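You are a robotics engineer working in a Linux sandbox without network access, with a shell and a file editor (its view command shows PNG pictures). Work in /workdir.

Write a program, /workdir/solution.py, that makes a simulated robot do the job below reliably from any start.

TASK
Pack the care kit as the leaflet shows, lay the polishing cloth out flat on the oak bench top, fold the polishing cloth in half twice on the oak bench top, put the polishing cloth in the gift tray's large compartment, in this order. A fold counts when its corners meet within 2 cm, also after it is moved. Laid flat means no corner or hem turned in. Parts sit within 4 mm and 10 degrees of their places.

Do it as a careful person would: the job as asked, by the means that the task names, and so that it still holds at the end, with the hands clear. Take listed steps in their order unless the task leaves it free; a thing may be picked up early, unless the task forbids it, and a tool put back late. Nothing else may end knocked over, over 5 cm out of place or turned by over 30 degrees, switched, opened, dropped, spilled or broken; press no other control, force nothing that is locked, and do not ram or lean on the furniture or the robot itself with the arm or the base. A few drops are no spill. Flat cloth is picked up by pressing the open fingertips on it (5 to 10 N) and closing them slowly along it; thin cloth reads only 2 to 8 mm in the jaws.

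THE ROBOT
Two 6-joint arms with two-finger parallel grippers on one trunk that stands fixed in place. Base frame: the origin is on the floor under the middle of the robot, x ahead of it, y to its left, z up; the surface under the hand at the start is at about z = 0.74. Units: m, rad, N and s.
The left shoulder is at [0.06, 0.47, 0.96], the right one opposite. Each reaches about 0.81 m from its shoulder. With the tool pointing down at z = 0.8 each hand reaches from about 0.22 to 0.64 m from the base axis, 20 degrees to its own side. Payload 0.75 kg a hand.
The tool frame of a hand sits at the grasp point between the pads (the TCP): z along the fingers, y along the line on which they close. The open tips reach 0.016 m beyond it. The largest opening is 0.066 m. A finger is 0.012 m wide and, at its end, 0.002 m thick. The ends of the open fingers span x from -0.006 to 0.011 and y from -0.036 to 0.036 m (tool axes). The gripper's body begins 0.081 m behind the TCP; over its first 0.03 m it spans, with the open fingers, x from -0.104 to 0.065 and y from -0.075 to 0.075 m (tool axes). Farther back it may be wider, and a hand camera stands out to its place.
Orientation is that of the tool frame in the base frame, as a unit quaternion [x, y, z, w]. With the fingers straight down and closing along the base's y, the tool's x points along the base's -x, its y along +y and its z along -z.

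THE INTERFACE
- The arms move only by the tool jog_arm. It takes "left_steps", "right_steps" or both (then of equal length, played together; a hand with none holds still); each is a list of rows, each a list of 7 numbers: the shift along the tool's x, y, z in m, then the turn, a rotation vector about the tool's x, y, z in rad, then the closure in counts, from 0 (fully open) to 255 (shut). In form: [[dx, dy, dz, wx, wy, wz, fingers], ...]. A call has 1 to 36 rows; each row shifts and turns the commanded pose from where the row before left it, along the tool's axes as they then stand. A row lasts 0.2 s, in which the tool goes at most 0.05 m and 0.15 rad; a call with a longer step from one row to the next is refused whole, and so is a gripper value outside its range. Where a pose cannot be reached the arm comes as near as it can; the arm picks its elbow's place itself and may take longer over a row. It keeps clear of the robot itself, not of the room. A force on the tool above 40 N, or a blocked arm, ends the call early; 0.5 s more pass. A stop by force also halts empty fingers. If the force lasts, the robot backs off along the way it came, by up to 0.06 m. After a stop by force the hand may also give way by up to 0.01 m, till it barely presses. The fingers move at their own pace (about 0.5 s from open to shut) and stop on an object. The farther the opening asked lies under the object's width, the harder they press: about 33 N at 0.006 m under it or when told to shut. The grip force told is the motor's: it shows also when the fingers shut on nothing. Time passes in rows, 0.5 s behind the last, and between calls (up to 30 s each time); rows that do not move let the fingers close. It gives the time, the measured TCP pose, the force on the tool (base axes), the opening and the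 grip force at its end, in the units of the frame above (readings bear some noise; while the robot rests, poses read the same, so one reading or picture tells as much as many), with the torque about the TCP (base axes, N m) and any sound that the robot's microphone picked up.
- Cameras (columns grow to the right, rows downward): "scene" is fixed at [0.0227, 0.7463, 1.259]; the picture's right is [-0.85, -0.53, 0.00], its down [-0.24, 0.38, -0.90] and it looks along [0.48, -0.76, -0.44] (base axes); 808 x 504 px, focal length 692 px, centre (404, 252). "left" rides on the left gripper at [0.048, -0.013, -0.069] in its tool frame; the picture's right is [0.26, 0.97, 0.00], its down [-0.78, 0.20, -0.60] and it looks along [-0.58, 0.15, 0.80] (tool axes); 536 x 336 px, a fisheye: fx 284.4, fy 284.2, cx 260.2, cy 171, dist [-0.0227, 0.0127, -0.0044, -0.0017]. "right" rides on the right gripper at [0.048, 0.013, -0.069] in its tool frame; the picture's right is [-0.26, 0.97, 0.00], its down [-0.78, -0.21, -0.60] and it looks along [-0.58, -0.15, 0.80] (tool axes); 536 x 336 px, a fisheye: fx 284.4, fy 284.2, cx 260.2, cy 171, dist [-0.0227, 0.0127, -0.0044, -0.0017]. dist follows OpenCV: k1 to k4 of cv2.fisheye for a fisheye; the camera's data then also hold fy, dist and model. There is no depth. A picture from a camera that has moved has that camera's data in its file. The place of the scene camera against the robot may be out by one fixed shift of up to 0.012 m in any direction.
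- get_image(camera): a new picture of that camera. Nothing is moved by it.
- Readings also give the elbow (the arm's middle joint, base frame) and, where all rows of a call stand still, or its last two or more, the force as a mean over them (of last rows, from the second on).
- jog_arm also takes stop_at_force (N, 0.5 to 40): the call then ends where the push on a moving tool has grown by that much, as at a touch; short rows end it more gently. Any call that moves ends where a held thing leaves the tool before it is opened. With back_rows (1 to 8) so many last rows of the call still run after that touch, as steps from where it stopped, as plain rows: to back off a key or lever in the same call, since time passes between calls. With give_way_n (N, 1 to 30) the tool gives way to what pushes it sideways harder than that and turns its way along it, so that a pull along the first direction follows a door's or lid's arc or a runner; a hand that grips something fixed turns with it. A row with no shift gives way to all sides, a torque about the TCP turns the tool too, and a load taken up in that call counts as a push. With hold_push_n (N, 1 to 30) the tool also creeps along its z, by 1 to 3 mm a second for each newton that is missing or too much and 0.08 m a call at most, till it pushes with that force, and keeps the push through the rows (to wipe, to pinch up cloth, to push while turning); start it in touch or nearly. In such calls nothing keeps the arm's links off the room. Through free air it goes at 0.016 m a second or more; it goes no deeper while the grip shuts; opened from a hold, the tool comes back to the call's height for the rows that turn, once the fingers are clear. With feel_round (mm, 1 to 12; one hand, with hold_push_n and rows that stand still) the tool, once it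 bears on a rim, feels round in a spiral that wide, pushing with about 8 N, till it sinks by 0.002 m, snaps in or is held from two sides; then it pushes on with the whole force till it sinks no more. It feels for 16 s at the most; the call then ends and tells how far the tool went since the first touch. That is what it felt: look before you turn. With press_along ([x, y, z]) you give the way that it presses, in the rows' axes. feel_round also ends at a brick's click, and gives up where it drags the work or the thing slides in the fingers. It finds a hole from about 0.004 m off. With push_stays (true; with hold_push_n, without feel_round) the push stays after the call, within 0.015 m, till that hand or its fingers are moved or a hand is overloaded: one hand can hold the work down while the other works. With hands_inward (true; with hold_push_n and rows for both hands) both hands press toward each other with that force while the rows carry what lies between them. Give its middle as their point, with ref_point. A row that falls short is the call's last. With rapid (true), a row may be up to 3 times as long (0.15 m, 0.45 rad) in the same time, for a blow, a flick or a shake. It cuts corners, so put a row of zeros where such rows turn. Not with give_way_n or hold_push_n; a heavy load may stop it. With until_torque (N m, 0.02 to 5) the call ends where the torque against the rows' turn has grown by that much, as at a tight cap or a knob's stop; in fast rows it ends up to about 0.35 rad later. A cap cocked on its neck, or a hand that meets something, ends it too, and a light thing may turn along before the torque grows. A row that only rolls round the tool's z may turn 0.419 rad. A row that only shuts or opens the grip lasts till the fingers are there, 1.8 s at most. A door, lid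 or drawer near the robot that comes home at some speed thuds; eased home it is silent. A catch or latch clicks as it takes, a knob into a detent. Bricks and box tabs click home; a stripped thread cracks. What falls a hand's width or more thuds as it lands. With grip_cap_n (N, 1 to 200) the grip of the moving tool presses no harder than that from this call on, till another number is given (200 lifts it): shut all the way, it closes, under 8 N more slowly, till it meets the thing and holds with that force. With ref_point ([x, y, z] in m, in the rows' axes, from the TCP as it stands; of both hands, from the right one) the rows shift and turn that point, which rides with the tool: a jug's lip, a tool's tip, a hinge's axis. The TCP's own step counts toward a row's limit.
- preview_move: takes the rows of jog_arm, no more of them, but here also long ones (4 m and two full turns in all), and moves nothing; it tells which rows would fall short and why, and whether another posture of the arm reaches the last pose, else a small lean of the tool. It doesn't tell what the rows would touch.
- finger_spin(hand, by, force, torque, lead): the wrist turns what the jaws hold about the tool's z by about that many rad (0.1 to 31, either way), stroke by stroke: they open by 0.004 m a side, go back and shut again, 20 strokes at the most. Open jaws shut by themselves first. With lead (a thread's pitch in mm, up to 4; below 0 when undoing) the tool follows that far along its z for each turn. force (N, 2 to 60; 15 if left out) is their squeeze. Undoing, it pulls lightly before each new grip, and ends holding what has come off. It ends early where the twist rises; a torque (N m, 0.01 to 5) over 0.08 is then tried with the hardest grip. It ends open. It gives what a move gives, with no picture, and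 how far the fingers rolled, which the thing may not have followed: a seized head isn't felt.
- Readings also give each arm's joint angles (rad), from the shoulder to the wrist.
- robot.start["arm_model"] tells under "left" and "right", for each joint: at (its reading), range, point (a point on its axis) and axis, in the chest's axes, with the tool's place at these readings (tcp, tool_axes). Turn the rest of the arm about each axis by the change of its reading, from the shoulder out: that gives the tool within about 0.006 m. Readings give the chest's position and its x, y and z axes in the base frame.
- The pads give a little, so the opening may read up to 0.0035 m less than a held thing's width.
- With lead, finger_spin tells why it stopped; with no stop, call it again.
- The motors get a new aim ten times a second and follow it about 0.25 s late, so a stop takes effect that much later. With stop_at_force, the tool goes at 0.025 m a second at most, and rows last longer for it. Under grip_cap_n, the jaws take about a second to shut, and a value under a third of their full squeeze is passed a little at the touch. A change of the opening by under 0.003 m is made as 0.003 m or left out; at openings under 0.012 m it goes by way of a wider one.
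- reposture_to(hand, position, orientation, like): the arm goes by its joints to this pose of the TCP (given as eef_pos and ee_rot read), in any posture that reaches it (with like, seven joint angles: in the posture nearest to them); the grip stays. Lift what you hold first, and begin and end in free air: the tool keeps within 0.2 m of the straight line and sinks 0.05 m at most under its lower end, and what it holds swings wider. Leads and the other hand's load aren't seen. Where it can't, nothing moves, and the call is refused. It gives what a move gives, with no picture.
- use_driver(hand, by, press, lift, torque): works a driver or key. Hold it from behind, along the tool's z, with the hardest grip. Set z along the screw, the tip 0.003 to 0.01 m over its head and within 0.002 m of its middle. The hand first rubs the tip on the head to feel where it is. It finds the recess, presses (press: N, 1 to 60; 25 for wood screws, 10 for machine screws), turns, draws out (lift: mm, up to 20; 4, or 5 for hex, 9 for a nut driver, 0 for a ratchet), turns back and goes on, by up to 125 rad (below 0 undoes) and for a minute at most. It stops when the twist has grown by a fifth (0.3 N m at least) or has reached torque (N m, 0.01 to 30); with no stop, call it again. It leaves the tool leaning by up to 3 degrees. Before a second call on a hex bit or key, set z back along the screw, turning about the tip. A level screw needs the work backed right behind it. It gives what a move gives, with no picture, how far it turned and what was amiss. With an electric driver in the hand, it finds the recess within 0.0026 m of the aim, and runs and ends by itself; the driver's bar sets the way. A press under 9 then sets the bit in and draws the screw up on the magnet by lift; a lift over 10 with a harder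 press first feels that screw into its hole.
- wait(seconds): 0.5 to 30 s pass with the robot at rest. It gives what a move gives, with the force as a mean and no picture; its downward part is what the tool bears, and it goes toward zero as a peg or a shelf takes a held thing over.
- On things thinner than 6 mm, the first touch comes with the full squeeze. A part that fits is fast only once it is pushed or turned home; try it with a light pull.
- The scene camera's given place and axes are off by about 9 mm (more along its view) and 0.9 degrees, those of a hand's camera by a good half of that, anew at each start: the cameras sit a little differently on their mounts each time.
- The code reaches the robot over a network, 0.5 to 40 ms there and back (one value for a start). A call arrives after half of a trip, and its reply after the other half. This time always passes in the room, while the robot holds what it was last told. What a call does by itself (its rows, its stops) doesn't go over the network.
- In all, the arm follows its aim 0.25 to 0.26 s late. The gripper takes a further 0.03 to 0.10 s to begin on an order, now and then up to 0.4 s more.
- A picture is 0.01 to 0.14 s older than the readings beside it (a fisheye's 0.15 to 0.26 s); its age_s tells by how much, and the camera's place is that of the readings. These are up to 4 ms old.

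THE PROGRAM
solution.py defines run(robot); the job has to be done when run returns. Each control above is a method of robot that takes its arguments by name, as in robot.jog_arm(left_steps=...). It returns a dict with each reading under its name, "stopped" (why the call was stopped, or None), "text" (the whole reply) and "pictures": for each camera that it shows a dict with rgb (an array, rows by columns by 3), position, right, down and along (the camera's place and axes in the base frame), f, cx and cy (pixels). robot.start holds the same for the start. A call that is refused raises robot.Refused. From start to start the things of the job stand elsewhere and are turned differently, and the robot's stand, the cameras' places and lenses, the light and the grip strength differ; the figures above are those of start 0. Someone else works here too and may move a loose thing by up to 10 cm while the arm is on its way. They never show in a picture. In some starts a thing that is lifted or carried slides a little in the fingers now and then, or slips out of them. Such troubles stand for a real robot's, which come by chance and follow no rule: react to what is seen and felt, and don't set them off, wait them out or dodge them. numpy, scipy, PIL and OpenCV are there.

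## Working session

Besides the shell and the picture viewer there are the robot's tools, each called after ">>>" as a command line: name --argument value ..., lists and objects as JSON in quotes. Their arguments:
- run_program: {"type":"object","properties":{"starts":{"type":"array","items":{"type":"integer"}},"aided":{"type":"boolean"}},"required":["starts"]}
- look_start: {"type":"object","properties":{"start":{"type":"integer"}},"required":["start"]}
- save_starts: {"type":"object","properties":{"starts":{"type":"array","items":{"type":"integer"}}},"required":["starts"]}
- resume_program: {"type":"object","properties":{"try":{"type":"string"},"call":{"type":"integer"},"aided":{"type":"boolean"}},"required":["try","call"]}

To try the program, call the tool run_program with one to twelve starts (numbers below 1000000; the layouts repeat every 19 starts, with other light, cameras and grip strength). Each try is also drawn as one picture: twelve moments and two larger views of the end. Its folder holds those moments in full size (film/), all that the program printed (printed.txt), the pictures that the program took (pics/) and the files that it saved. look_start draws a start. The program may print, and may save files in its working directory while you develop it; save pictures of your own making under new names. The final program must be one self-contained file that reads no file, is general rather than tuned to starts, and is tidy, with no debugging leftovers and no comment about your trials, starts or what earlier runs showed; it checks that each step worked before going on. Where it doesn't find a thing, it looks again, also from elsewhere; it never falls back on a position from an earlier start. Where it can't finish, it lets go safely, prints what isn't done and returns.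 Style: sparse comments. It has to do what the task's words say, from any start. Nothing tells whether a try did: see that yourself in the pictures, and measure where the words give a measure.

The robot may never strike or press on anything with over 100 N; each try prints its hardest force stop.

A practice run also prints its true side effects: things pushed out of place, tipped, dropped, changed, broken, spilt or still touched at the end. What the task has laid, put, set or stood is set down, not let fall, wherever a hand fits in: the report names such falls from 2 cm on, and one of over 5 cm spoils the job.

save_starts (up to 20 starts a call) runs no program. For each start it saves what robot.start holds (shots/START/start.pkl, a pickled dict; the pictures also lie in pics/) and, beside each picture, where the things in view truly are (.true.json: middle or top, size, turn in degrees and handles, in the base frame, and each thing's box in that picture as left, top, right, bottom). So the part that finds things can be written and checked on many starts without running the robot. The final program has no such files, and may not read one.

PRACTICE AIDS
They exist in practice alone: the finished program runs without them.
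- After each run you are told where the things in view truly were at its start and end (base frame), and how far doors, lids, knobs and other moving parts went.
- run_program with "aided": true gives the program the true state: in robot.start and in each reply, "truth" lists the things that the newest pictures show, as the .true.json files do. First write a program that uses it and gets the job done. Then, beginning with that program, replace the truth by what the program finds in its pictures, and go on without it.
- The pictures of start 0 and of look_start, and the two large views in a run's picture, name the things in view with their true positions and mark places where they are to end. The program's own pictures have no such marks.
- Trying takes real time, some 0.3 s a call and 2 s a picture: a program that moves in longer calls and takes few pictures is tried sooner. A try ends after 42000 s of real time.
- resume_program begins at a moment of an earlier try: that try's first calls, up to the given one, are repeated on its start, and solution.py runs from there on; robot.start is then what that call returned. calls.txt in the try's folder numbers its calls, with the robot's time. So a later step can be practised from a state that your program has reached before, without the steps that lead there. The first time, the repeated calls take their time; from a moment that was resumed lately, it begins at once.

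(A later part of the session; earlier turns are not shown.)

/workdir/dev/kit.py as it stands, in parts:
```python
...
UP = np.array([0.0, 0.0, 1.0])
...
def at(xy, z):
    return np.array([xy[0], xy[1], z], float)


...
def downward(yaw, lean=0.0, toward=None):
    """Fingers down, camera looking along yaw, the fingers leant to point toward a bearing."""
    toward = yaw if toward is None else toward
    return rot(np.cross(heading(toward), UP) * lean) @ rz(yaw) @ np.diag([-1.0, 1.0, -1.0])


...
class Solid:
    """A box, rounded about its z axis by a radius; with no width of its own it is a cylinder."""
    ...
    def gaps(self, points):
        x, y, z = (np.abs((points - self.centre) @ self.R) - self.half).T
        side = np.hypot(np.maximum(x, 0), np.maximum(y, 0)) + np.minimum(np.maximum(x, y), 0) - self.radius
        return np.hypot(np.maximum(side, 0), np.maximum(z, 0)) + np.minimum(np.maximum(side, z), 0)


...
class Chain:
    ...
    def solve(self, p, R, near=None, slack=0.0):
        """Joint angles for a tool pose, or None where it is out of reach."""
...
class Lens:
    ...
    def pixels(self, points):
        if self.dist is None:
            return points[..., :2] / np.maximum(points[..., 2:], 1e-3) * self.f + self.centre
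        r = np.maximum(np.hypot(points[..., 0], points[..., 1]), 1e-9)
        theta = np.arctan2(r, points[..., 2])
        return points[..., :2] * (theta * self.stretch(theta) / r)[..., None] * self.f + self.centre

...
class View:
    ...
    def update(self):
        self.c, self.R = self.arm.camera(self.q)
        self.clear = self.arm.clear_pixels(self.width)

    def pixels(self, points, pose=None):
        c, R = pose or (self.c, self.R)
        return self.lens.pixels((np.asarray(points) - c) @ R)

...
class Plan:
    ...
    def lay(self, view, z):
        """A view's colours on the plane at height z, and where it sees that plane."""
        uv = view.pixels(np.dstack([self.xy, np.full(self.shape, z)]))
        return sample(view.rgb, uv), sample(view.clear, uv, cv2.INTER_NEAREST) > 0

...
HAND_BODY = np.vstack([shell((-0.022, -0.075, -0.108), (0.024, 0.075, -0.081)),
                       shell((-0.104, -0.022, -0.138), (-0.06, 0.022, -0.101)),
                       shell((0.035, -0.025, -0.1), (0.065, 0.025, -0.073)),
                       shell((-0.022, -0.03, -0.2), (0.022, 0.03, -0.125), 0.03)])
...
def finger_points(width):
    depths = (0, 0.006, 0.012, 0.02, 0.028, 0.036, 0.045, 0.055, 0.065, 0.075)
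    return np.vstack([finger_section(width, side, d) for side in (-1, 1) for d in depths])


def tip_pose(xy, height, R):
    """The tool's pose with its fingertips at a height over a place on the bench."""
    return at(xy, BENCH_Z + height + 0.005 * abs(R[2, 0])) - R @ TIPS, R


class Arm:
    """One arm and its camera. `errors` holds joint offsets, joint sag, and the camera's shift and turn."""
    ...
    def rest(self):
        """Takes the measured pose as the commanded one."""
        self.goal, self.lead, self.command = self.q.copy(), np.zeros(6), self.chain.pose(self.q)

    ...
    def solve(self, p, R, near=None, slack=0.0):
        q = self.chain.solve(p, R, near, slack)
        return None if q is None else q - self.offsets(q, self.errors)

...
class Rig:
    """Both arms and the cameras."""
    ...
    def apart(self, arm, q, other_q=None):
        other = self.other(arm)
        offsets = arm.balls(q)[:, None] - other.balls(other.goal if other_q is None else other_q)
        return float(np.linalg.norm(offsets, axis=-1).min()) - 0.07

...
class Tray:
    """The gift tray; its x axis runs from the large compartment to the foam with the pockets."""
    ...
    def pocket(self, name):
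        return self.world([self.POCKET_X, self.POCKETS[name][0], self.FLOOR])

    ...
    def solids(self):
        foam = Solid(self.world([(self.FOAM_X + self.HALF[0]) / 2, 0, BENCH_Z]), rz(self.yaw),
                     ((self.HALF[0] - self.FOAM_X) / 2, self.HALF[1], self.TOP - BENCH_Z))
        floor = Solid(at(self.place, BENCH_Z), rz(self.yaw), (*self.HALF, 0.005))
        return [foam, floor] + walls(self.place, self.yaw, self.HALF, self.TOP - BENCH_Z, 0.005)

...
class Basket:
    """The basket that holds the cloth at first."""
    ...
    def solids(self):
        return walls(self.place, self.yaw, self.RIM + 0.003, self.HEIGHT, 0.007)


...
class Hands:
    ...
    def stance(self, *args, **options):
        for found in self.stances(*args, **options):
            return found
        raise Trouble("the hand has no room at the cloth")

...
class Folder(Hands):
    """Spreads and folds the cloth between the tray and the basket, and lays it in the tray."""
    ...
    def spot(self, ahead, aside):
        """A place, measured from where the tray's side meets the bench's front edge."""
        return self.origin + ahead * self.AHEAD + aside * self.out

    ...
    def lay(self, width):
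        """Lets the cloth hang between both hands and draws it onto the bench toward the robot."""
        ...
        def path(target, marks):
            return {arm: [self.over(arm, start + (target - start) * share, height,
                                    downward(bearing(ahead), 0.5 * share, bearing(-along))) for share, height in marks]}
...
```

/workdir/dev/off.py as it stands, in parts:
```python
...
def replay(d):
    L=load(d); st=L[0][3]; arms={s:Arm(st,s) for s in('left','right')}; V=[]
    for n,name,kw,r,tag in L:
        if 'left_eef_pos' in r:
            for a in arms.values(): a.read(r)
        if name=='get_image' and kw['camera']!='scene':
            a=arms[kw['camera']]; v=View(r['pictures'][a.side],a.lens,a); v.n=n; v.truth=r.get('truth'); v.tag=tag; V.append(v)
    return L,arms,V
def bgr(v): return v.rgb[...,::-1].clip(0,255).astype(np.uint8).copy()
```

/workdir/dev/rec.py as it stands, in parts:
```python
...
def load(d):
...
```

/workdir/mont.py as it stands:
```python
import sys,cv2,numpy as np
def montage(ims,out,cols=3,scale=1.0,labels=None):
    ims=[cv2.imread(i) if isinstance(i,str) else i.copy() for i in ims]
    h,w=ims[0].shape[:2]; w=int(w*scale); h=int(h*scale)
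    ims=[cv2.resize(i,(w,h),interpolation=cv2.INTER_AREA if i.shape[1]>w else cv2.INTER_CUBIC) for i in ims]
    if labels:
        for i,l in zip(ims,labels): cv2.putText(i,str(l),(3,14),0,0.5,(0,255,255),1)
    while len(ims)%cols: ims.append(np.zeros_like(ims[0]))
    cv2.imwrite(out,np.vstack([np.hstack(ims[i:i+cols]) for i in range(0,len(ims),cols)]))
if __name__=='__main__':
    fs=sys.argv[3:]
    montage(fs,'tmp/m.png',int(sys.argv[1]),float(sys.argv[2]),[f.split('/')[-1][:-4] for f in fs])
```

```bash
cd /workdir && cat dev/tracer.py dev/x_cloth.py dev/acts.sh dev/sees.py dev/reach.py dev/cache.py build.py
```

```text
"""dev harness: traces kit methods into log.txt, saves states for resuming"""
import sys,os,re,time,pickle,functools,traceback,io; sys.path[:0]=['/workdir/dev']
import kit
from kit import *
from rec import Rec
np.set_printoptions(precision=4,suppress=True,linewidth=200)
class G: rec=None; depth=0; T={}; off=np.zeros(3); f=None; ctx={}; base=0
def mm(v): return np.round(np.asarray(v)*1000).astype(int).tolist()
def log(*a): print('%4d %4d'%(G.rec.n,G.rec.clock),' '*G.depth,*a,file=G.f,flush=True)
def truth(n):
    for t in G.rec.truth or []: G.T[t['name']]=t
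    return G.T.get(n)
def cloth():
    c=truth('polishing cloth')
    return '' if not c else '%s %.2f'%(str(mm(np.array(c['own_corners'])+G.off-[0,0,.74])).replace(' ',''),c['lies_open'])
def start_no(): return int(re.search(r'start(\d+)',os.getcwd()).group(1))
class P(pickle.Pickler):
    def persistent_id(s,o):
        if isinstance(o,Rec): return 'rec'
        if isinstance(o,View): return 'view'
kit.Lens.__getstate__=lambda s:{k:v for k,v in s.__dict__.items() if k!='grid'}
def _set(s,d): s.__dict__.update(d); s.grid=s.rays(np.dstack(np.meshgrid(np.arange(s.shape[1]),np.arange(s.shape[0]))))
kit.Lens.__setstate__=_set
class U(pickle.Unpickler):
    def persistent_load(s,k): return G.rec if k=='rec' else None
def save():
    with open('state%d.pkl'%G.rec.n,'wb') as f: P(f).dump((G.ctx,G.off,G.T))
def restore(d,n):
    G.ctx,G.off,G.T=U(open('/workdir/runs/%s/state%d.pkl'%(d,n),'rb')).load(); G.rec.n=n; return G.ctx
def begin(robot):
    G.rec=Rec(robot); G.f=open('log.txt','w'); return G.rec
def brief(r):
    if isinstance(r,Outline): return 'share %.2f'%r.share+(' c%s short %d '%(mm(r.centre[:2]),r.shortfall()[0]*1000)+' '.join('(%d,%d a%.1f s%.1f)'%(*mm(c.place[:2]),c.angle,c.score) for c in r.corners) if r.share>.04 else '')
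    if isinstance(r,Basket): return '%s %.0f'%(mm(r.place[:2]),math.degrees(r.yaw))
    if isinstance(r,np.ndarray): return str(mm(r)) if r.size<4 else ''
    if isinstance(r,Arm): return r.side
    if isinstance(r,(bool,np.bool_,str)): return str(r)
    if isinstance(r,float): return '%.3f'%r
    if hasattr(r,'brief'): return r.brief()
    return ''
def trace(cls,names,saving=(),state=cloth):
    for n in names.split():
        def w(fn,n=n):
            @functools.wraps(fn)
            def g(s,*a,**k):
                if n in saving: save()
                n0=G.rec.n; G.depth+=1; tag=G.rec.tag; G.rec.tag=n
                try: r=fn(s,*a,**k)
                except Exception as e:
                    G.depth-=1; G.rec.tag=tag; log('%s@%d'%(n,n0),'RAISED',repr(e)[:110]); raise
                G.depth-=1; G.rec.tag=tag; log('%s@%d'%(n,n0),brief(a[0]) if a and isinstance(a[0],(Arm,str)) else '',brief(r),'w%.1f/%.1f'%tuple(x.width*1000 for x in s.rig.arms),state()); return r
            return g
        setattr(cls,n,w(getattr(cls,n)))
_follow=Rig.follow
def follow(s,tracks,*a,**k):
    for arm,t in tracks.items():
        t=[arm.goal]+list(t)
        if len(t)==2: t=list(np.linspace(t[0],t[1],6))
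        t=t[::max(1,len(t)//12)]+t[-1:]
        pts=np.vstack([p+np.vstack([finger_points(round(arm.width,3)),HAND_BODY])@R.T for p,R in map(arm.pose,t)])
        for n,so in s.room.items():
            if n not in('bench','unseen') and so and n not in G.ctx.get('quiet',()):
                g=min(x.gaps(pts).min() for x in so)
                if g<.003: log('  near',arm.side,n,round(g*1000))
    T={a:[a.goal]+list(tracks.get(a,[a.goal]*len(next(iter(tracks.values()))))) for a in s.arms}
    g=min(s.apart(s.left,a,b) for a,b in list(zip(T[s.left],T[s.right]))[::3])
    if g<0: log('  arms apart',round(g*1000))
    try: return _follow(s,tracks,*a,**k)
    except Stopped as e: log('  stopped',str(e)[:100]); raise
Rig.follow=follow
def guarded(fn):
    def run(robot):
        try: fn(robot)
        except Exception as ex:
            log('EXC',repr(ex),[(f.name,f.lineno) for f in traceback.extract_tb(ex.__traceback__) if f.name!='g'][1:])
    return run
def cached(rig):
    """calibration and bench of starts 0-18 from the stored survey"""
    E,pl,T=pickle.load(open('/workdir/tmp/cal%d.pkl'%start_no(),'rb')); bench,basket=pickle.load(open('/workdir/tmp/bench%d.pkl'%start_no(),'rb'))
    for a in rig.arms: a.errors=E[a.side]
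    tray=Tray(pl); G.off=at(pl[:2]-T['gift tray']['centre'][:2],0); G.T=T
    rig.room.update(bench.solids,tray=tray.solids(),basket=basket.solids())
    return tray,bench,basket
def resume(robot,d,n,call=None):
    begin(robot); c=restore(d,n); rig=c['f'].rig
    if call:
        G.rec.n=call
        for a in rig.arms: a.read(robot.start); a.rest(); a.opening=0 if a.width<.02 else a.width
    return c
def pic(*cs):
    for c in cs or ['scene']: G.rec.get_image(camera=c)
    log('pic',*[mm(a.tips()-[0,0,.74]) for a in G.ctx['f'].rig.arms],cloth())
def stepwise(rig,*cs):
    mv=rig.move
    def move(paths,*a,**k):
        for i in range(len(next(iter(paths.values())))):
            mv({x:p[i:i+1] for x,p in paths.items()},*a,**k); pic(*cs)
    rig.move=move
import sys; sys.path[:0]=['/workdir/dev']
from tracer import *
trace(Folder,'see move_basket take_from_basket trail lay fetch shift take_corner open_out spread recover take_hem first_fold second_fold take_spine stow',saving=('see',))
@guarded
def run(robot):
    rig=Rig(begin(robot)); tray,bench,basket=cached(rig)
    rig.room['parts']=[Solid(tray.pocket(n)+UP*h/2,np.eye(3),(0,0,h/2),rad) for n,rad,h in zip(Tray.POCKETS,(.01,.022,.015,.025,.01),(.064,.048,.076,.046,.064))]
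    f=Folder(rig,tray,bench,-1); G.ctx=dict(f=f,home=basket,quiet=('basket',))
    rig.park(rig.left)
    b=G.ctx['b']=f.move_basket(basket,Basket(f.spot(.47,.45),0.))
    f.last_seen=b.place
    f.first_fold(f.spread(b))
    f.second_fold(f.see())
    f.stow(f.see())
    f.see()
    f.move_basket(b,basket)
for d in /workdir/runs/$1; do echo -n "${d##*start}: "; sed -e 's/ w[0-9.]*\/[0-9.]* \[\[.*\]\]//' -e 's/ c\[.*short \([0-9]*\).*)/ sh\1/' -e 's/^ *[0-9]* *[0-9]* *//' -e 's/share//; s/RAISED/!/; s/stopped in row.*hand)://; s/; the commanded.*//' $d/log.txt | grep -v "^open_out@[0-9]* *[0-9.]*$" | cut -c1-${2:-70} | tr '\n' ';' | tr -s ' '; echo; done
"""sees.py runs first count [cols] : plan views of the cloth at each see"""
from off import *
import re,tracer
ims=[];lab=[]; a,n=int(sys.argv[2]),int(sys.argv[3]); cols=int(sys.argv[4]) if len(sys.argv)>4 else 7
for d in sorted(glob.glob('/workdir/runs/'+sys.argv[1])):
    L,arms,V=replay(d); k=0
    ctx=tracer.U(open(sorted(glob.glob(d+'/state*.pkl'))[0],'rb')).load(); off=ctx[1]; f=ctx[0]['f']
    for x in f.rig.arms: arms[x.side].errors=x.errors
    plan=Plan(f.spot(-.04,.42)[:2],f.spot(.4,-.02)[:2],.44*cols/1700)
    for l in open(d+'/log.txt'):
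        m=re.match(r'\s*(\d+)\s+\d+\s+see@(\d+)',l)
        if m and int(m.group(2))>=a and k<n:
            vs=[v for v in V if int(m.group(2))<v.n<=int(m.group(1))]; k+=1; im=np.zeros(plan.shape+(3,))
            if not vs: continue
            for v in vs+[vs[min(1,len(vs)-1)]]:
                v.update(); c,s=plan.lay(v,.742); im[s]=c[s]
            im=(255*(im.clip(0,230)/230)**.8)[...,::-1].astype(np.uint8).copy()
            for t in v.truth or []:
                if t['name']=='polishing cloth':
                    for i,p in enumerate(t['own_corners']): cv2.circle(im,tuple(plan.cells(v.on_plane(v.pixels(p+off),.742)).astype(int).tolist()),3,[(0,0,255),(0,255,0),(255,255,0),(0,255,255)][i],1)
            ims.append(np.ascontiguousarray(im.transpose(1,0,2)[::-1,::-1])); lab.append(d.split('start')[1]+':'+m.group(2))
montage(ims,'/workdir/tmp/m.png',cols,1,lab)
from off import *
class R:
    Refused=KeyError
    start=pickle.load(open('/workdir/shots/0/start.pkl','rb'))
rig=Rig(R); tray=Tray((.43,.085,0)); rig.room['tray']=tray.solids()
rig.room['parts']=[Solid(tray.pocket(n)+UP*h/2,np.eye(3),(0,0,h/2),rad) for n,rad,h in zip(Tray.POCKETS,(.01,.022,.015,.025,.01),(.064,.048,.076,.046,.064))]
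h=Hands(rig)
if __name__=='__main__':
  for x in np.arange(.55,.24,-.03):
    print('%.2f'%x,' '.join(''.join('#' if next(h.stances(rig.left,[np.array([x,y,0])],[a,a+math.pi],.045,.0),None) else '.' for a in np.arange(0,3.1,math.pi/4)) for y in np.arange(-.06,-.27,-.02)))
from off import *
def rundir(k): return glob.glob('/workdir/runs/03[34]_start%d'%k)[0]
def build(k):
    L,arms,V=replay(rundir(k)); views,close=V[:12],V[12:22]
    t=time.process_time()
    fingers={a:match_fingers(a,[v for v in views if v.arm is a]) for a in arms.values()}
    for v in V: v.update()
    tray=Tray.find(views)
    calibrate(tray,close,fingers,(25,12)); fits=calibrate(tray,close+views,fingers,(6,3))
    T={}
    for x in L:
        for t_ in x[3].get('truth') or []: T[t_['name']]=t_
    pickle.dump(({s:a.errors for s,a in arms.items()},tray.place,T),open('/workdir/tmp/cal%d.pkl'%k,'wb'))
    print(k,((tray.place[:2]-T['gift tray']['centre'][:2])*1000).round(1),round(math.degrees(tray.yaw),2),np.round(np.median(fits[:10]),2),np.round(min(fits[:10]),2),round(time.process_time()-t,1),flush=True)
def get(k):
    L,arms,V=replay(rundir(k)); E,pl,T=pickle.load(open('/workdir/tmp/cal%d.pkl'%k,'rb'))
    for s,a in arms.items(): a.errors=E[s]
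    for v in V: v.update()
    return L,arms,V,Tray(pl),T
if __name__=='__main__':
    for k in map(int,sys.argv[1:]): build(k)
import glob
src=''.join(open(f).read() for f in sorted(glob.glob('/workdir/src/[a-z]_*.py')))
open('/workdir/dev/kit.py','w').write(src)
```

```bash
cd /workdir && ls runs | tail -25 && sh dev/acts.sh '037_*' && cat dev/off.py dev/rec.py && python3 dev/sees.py '037_*' 0 4 4
```

```text
033_start6
033_start7
033_start8
033_start9
034_start10
034_start11
034_start12
034_start13
034_start14
034_start15
034_start16
034_start17
034_start18
035_start1
035_start17
035_start6
036_start6
037_start0
037_start2
037_start4
038_start1
038_start16
038_start17
038_start3
038_start6
0: pinch@18 right True 0.41;tips [606, -274, 749];see@24 0.43 sh119 0.47;hem at 116 [471, -198, 0] variant 0;pinch@34 right True 0.44;tips [608, -273, 752];see@40 0.37 sh109 0.41;hem at 68 [432, -249, 0] variant 1;pinch@50 right True 0.38;tips [605, -270, 749];see@56 0.45 sh102 0.49;hem at 134 [492, -323, 0] variant 0;pinch@66 right True 0.49;tips [607, -270, 749];see@72 0.42 sh134 0.44;hem at 116 [420, -290, 0] variant 1;pinch@82 right True 0.46;tips [608, -275, 750];see@88 0.47 sh100 0.51;hem at 116 [525, -174, 0] variant 0;pinch@98 right True 0.50;tips [606, -274, 746];see@104 0.46 sh126 0.49;hem at 84 [481, -118, 0] variant 1;pinch@114 right True 0.48;tips [610, -271, 755];see@120 0.33 sh120 0.35;
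2: pinch@18 right True 0.40;tips [600, -276, 751];see@24 0.34 sh123 0.36;hem at 122 [485, -311, 0] variant 0;pinch@34 right True 0.36;tips [600, -273, 749];see@40 0.34 sh113 0.38;hem at 98 [529, -196, 0] variant 1;pinch@50 right True 0.39;tips [598, -275, 748];see@56 0.45 sh85 0.50;hem at 140 [475, -288, 0] variant 0;pinch@66 right True 0.46;tips [600, -274, 749];see@72 0.27 sh116 0.30;hem at 104 [600, -226, 0] variant 1;pinch@82 right True 0.28;tips [602, -274, 753];see@88 0.33 sh124 0.35;hem at 92 [547, -359, 0] variant 0;pinch@98 right True 0.36;tips [601, -274, 750];see@104 0.44 sh114 0.48;hem at 92 [561, -226, 0] variant 1;pinch@114 right True 0.45;tips [600, -274, 750];see@120 0.36 sh132 0.39;
4: pinch@18 right True 0.41;tips [598, -273, 751];see@24 0.27 sh122 0.29;hem at 112 [473, -321, 0] variant 0;pinch@34 right True 0.30;tips [593, -270, 749];see@40 0.53 sh112 0.56;hem at 140 [469, -302, 0] variant 1;pinch@50 right True 0.55;tips [593, -272, 746];see@56 0.53 sh92 0.57;hem at 102 [404, -327, 0] variant 0;pinch@66 right True 0.55;tips [596, -272, 747];see@72 0.57 sh89 0.60;hem at 110 [450, -120, 0] variant 1;pinch@82 right True 0.59;tips [596, -270, 750];see@88 0.39 sh128 0.42;hem at 104 [415, -168, 0] variant 0;pinch@98 right True 0.41;tips [592, -270, 746];see@104 0.40 sh138 0.44;hem at 76 [375, -191, 0] variant 1;pinch@114 right True 0.42;tips [594, -271, 745];see@120 0.38 sh119 0.41;
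import sys,pickle,time,glob,json; sys.path[:0]=['/workdir/dev','/workdir']
from kit import *
from rec import load
from mont import montage
np.set_printoptions(precision=4,suppress=True,linewidth=200)
def replay(d):
    L=load(d); st=L[0][3]; arms={s:Arm(st,s) for s in('left','right')}; V=[]
    for n,name,kw,r,tag in L:
        if 'left_eef_pos' in r:
            for a in arms.values(): a.read(r)
        if name=='get_image' and kw['camera']!='scene':
            a=arms[kw['camera']]; v=View(r['pictures'][a.side],a.lens,a); v.n=n; v.truth=r.get('truth'); v.tag=tag; V.append(v)
    return L,arms,V
def bgr(v): return v.rgb[...,::-1].clip(0,255).astype(np.uint8).copy()
import pickle,time,cv2,numpy as np
class Rec:
    """dev proxy: logs every call"""
    def __init__(s,robot):
        s.r=robot; s.start=robot.start; s.Refused=robot.Refused; s.n=0; s.clock=0; s.tag=''
        s.f=open('log.pkl','wb'); s.dump('start',{},robot.start); s.truth=robot.start.get('truth'); s.t0=time.time()
    def dump(s,name,kw,r):
        r=dict(r); r['pictures']={c:{**p,'rgb':cv2.imencode('.png',np.asarray(p['rgb']),[cv2.IMWRITE_PNG_COMPRESSION,1])[1]} for c,p in r.get('pictures',{}).items()}
        pickle.dump((s.n,name,kw,r,s.tag),s.f); s.f.flush()
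    def __getattr__(s,name):
        fn=getattr(s.r,name)
        def call(**kw):
            s.n+=1
            r=fn(**kw)
            if r.get('truth'): s.truth=r['truth']
            if 'clock' in r: s.clock=r['clock']; s.last=r
            s.dump(name,kw,r); return r
        return call
def load(d):
    out=[]
    with open(d+'/log.pkl','rb') as f:
        while True:
            try: x=pickle.load(f)
            except Exception: break
            for p in x[3]['pictures'].values(): p['rgb']=cv2.imdecode(p['rgb'],1)
            out.append(x)
    return out
```

View /workdir/tmp/m.png

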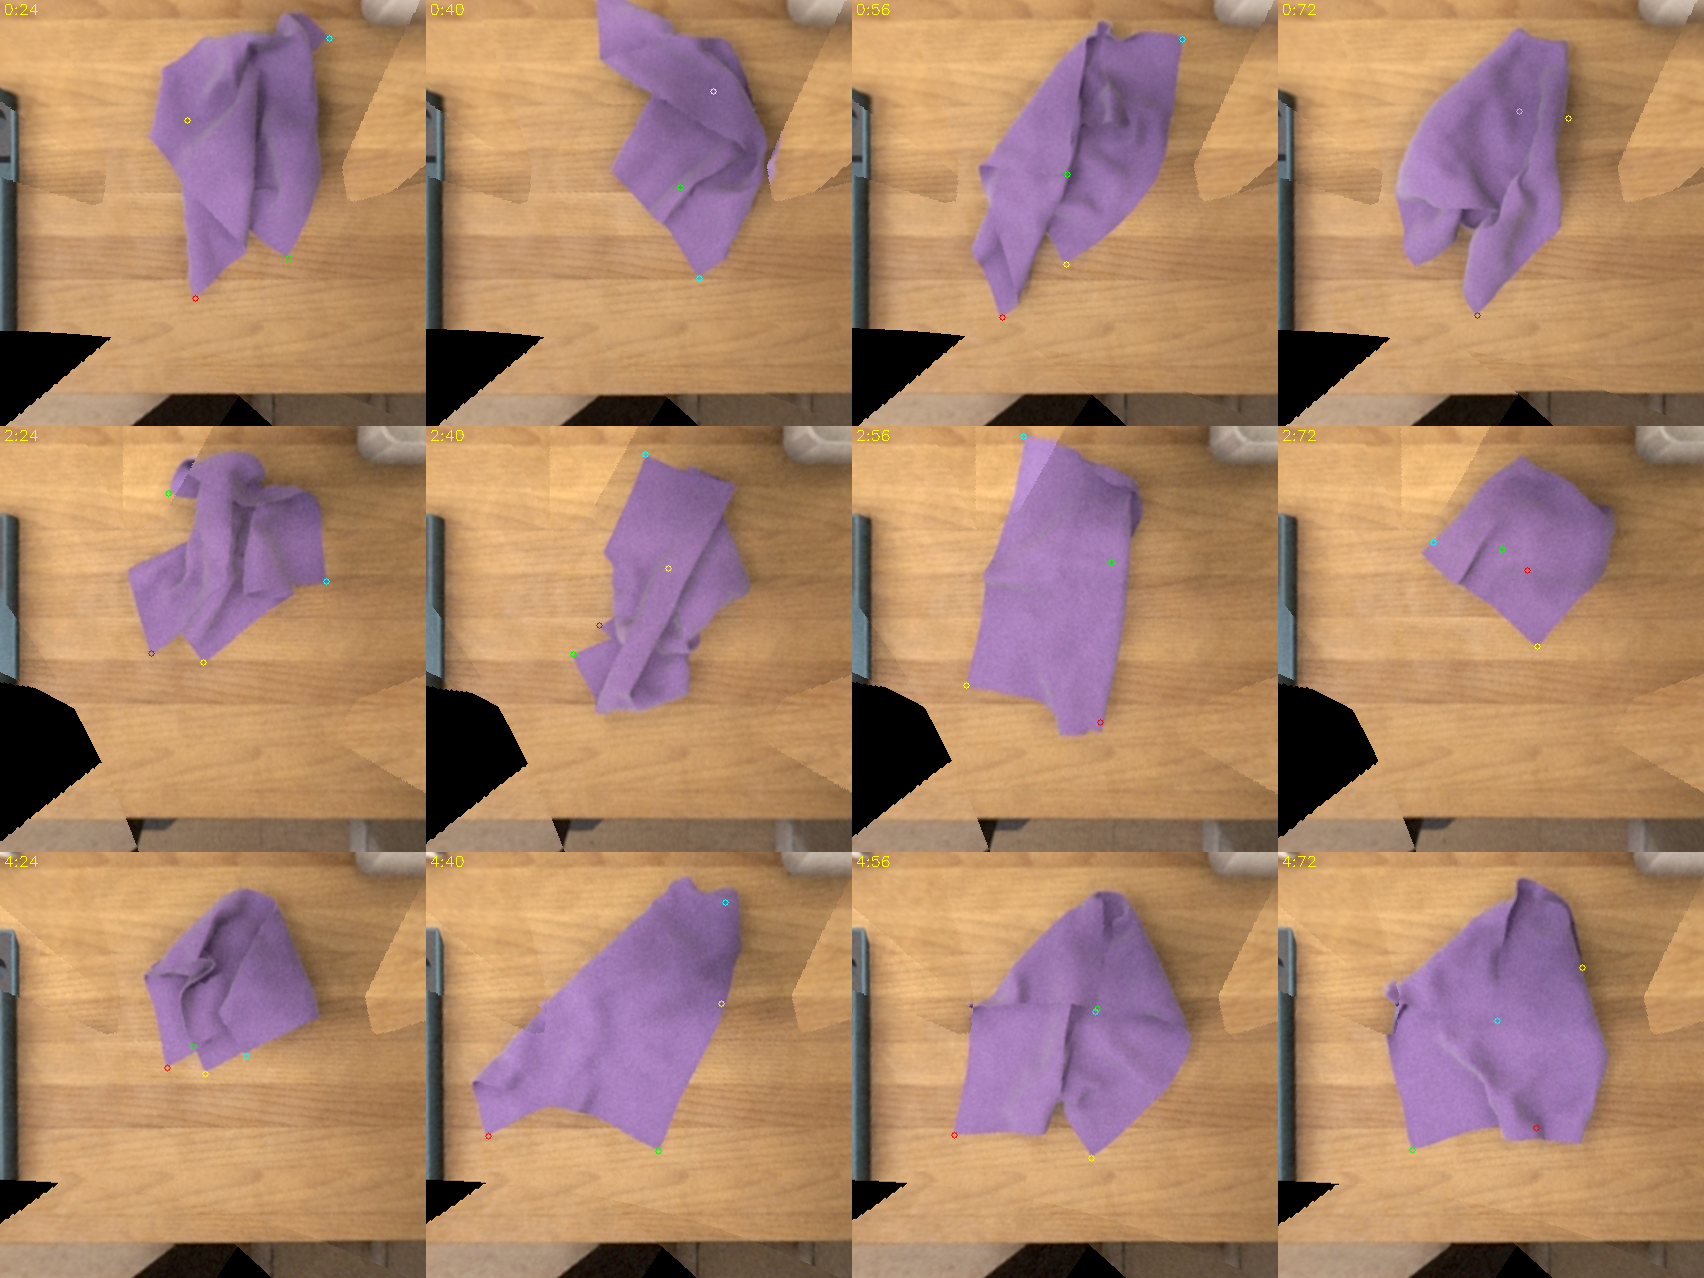

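```bash
cd /workdir && cat > tmp/v.py <<'E'
import sys; sys.path[:0]=['/workdir/dev']
from off import *
ims=[]
for d in ['037_start0','037_start2','037_start4']:
    L,arms,V=replay('/workdir/runs/'+d)
    vs=[v for v in V if v.n<17]
    print([v.n for v in vs])
    for v in vs[-2:]:
        c=[t for t in v.truth if t['name']=='polishing cloth'][0]
        uv=v.pixels(np.mean(c['own_corners'],0)).astype(int)
        im=np.pad(bgr(v),((100,100),(100,100),(0,0)))[uv[1]:uv[1]+200,uv[0]:uv[0]+200]
        ims.append(cv2.resize(im,None,fx=2.4,fy=2.4,interpolation=cv2.INTER_CUBIC))
    b=[t for t in v.truth if 'basket' in t['name']][0]
    print(b['centre'],b.get('yaw'),((np.array(c['own_corners'])-at(b['centre'],.74))*1000).round(), {k:c[k] for k in c if k not in('own_corners',)})
montage(ims,'/workdir/tmp/m.png',3,1)
E
python3 tmp/v.py
```

```text
[3, 5, 13, 15]
[0.719, -0.479, 0.77] -91.0 [[ 91.  92.  38.]
 [-89.  77.   5.]
 [-91. -85.   5.]
 [ 90. -59.   6.]] {'name': 'polishing cloth', 'centre': [0.722, -0.48, 0.758], 'corners': [[0.63, -0.402, 0.745], [0.628, -0.564, 0.745], [0.798, -0.565, 0.757], [0.81, -0.387, 0.778]], 'top_z': 0.784, 'lies_open': 0.41}
[3, 5, 13, 15]
[0.719, -0.472, 0.77] -90.0 [[ 90.  94.  40.]
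 [-91.  76.   5.]
 [-90. -86.   5.]
 [ 90. -56.   6.]] {'name': 'polishing cloth', 'centre': [0.723, -0.473, 0.758], 'corners': [[0.628, -0.396, 0.745], [0.629, -0.558, 0.745], [0.8, -0.556, 0.758], [0.809, -0.378, 0.78]], 'top_z': 0.784, 'lies_open': 0.41}
[3, 5, 13, 15]
[0.716, -0.474, 0.77] -90.0 [[ 90.  93.  37.]
 [-90.  78.   5.]
 [-91. -87.   5.]
 [ 89. -58.   6.]] {'name': 'polishing cloth', 'centre': [0.719, -0.475, 0.758], 'corners': [[0.626, -0.396, 0.745], [0.625, -0.561, 0.745], [0.795, -0.56, 0.757], [0.806, -0.381, 0.777]], 'top_z': 0.785, 'lies_open': 0.41}
```

View /workdir/tmp/m.png

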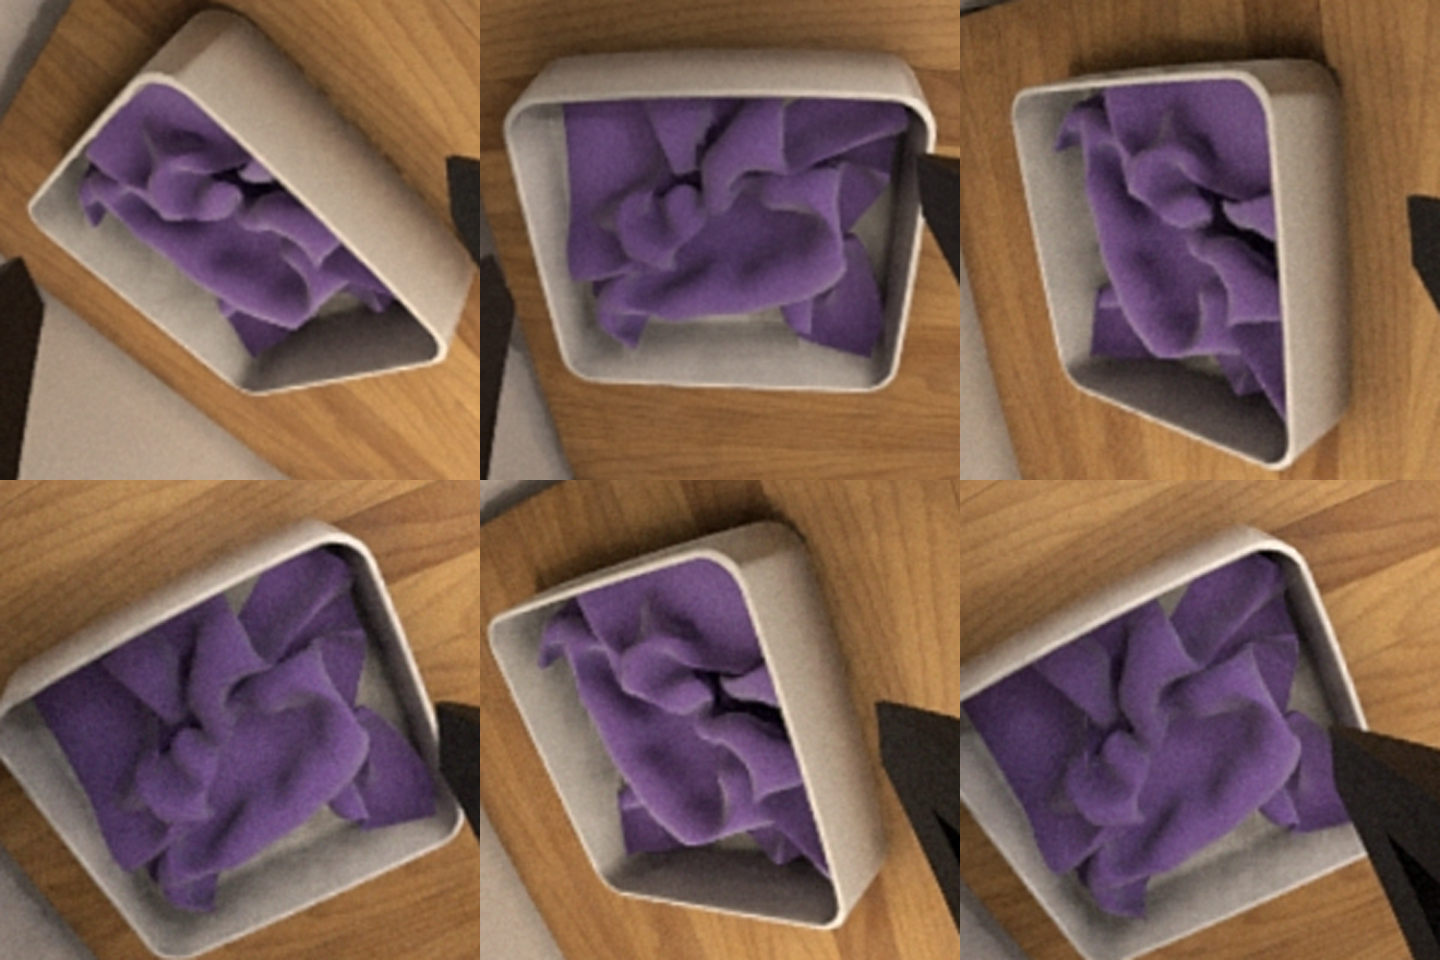

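```bash
cd /workdir && cat > dev/stub.py <<'E'
"""kinematic stand-in: make(k) -> rig,tray,bench,basket ; moves are perfect, problems are printed"""
from off import *
def mm(v): return np.round(np.asarray(v)*1000).astype(int).tolist()
def play(s,rows,trust=0,**o):
    for a in rows: a.q=a.goal.copy(); a.width=a.opening or .003
    s.rows=getattr(s,'rows',0)+len(next(iter(rows.values())))
Rig.play=play
_f=Rig.follow
def follow(s,tracks,*a,**k):
    n=len(next(iter(tracks.values())))
    T={x:np.array([x.goal]+list(tracks.get(x,[x.goal]*n))) for x in s.arms}
    if n==1: T={x:np.linspace(t[0],t[1],10) for x,t in T.items()}
    g=min(s.apart(s.left,p,q) for p,q in list(zip(T[s.left],T[s.right]))[::2]); s.worst['apart']=min(s.worst.get('apart',1),g)
    for arm in tracks:
        pts=np.vstack([p+np.vstack([finger_points(round(arm.width,3)),HAND_BODY])@R.T for p,R in map(arm.pose,T[arm][::2])])
        for nm,so in s.room.items():
            if nm!='bench' and so: s.worst[nm]=min(s.worst.get(nm,1),min(x.gaps(pts).min() for x in so))
        s.worst['pitch']=min(s.worst.get('pitch',9),np.abs(T[arm][:,4]).min()/10)
    return _f(s,tracks,*a,**k)
Rig.follow=follow
_t=Arm.track
def track(s,poses,q=None,pieces=12):
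    r=_t(s,poses,q,pieces)
    if r is None:
        i=next(i for i in range(len(poses)) if _t(s,poses[:i+1],q,pieces) is None); pre=_t(s,poses[:i],q,pieces)
        Arm.why=(s.side,i,mm(poses[i][0]),'from',(pre[-1] if pre else s.goal).round(2),'to',s.solve(*poses[i]))
    return r
Arm.track=track
def report(rig,lim=.006):
    w={k:round(v*1000) for k,v in rig.worst.items() if v<lim}; rig.worst={}; return w
def make(k):
    class R:
        Refused=KeyError
        start=pickle.load(open('/workdir/shots/%d/start.pkl'%k,'rb'))
    rig=Rig(R); rig.worst={}
    E,pl,T=pickle.load(open('/workdir/tmp/cal%d.pkl'%k,'rb')); bench,basket=pickle.load(open('/workdir/tmp/bench%d.pkl'%k,'rb'))
    for a in rig.arms: a.errors=E[a.side]
    tray=Tray(pl); rig.room.update(bench.solids,tray=tray.solids(),basket=basket.solids()); rig.T=T
    return rig,tray,bench,basket
def packed(rig,tray): rig.room['parts']=[Solid(tray.pocket(n)+UP*h/2,np.eye(3),(0,0,h/2),rad) for n,rad,h in zip(Tray.POCKETS,(.01,.022,.015,.025,.01),(.064,.048,.076,.046,.064))]
def put(arm,pose,opening=0.):
    arm.q=arm.solve(*pose); arm.rest(); arm.opening=opening; arm.width=opening or .003
E
cat > tmp/t.py <<'E'
import sys; sys.path[:0]=['/workdir/dev']
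from stub import *
rig,tray,bench,basket=make(1); packed(rig,tray); f=Folder(rig,tray,bench,-1); rig.room['basket']=Basket(f.spot(.47,.45),0.).solids()
print(f.origin)
for yl,yr in ((0,0),(-.8,.8),(-1.57,-1.57),(.8,0)):
  try:
    a,b=f.spot(.08,.08),f.spot(.08,.26)
    put(rig.left,tip_pose(a,0,f.stance(rig.left,[a],[yl],.056,.8)[1])); put(rig.right,tip_pose(b,0,downward(yr)))
    f.lay(.195); print('ok',report(rig))
  except Trouble as e: print(e,Arm.why)
E
python3 tmp/t.py
```

```text
[ 0.256  -0.0252  0.    ]
a pose is out of reach ('left', 7, [589, -110, 1066], 'from', array([-0.94,  0.67,  0.8 , -0.21,  0.68, -0.53]), 'to', None)
a pose is out of reach ('left', 7, [588, -112, 1067], 'from', array([-0.94,  0.67,  0.79, -0.21,  0.69,  0.06]), 'to', None)
a pose is out of reach ('left', 7, [586, -113, 1067], 'from', array([-0.95,  0.66,  0.8 , -0.2 ,  0.68,  0.83]), 'to', None)
a pose is out of reach ('left', 7, [587, -106, 1066], 'from', array([-0.94,  0.65,  0.84, -0.22,  0.66, -1.92]), 'to', None)
```

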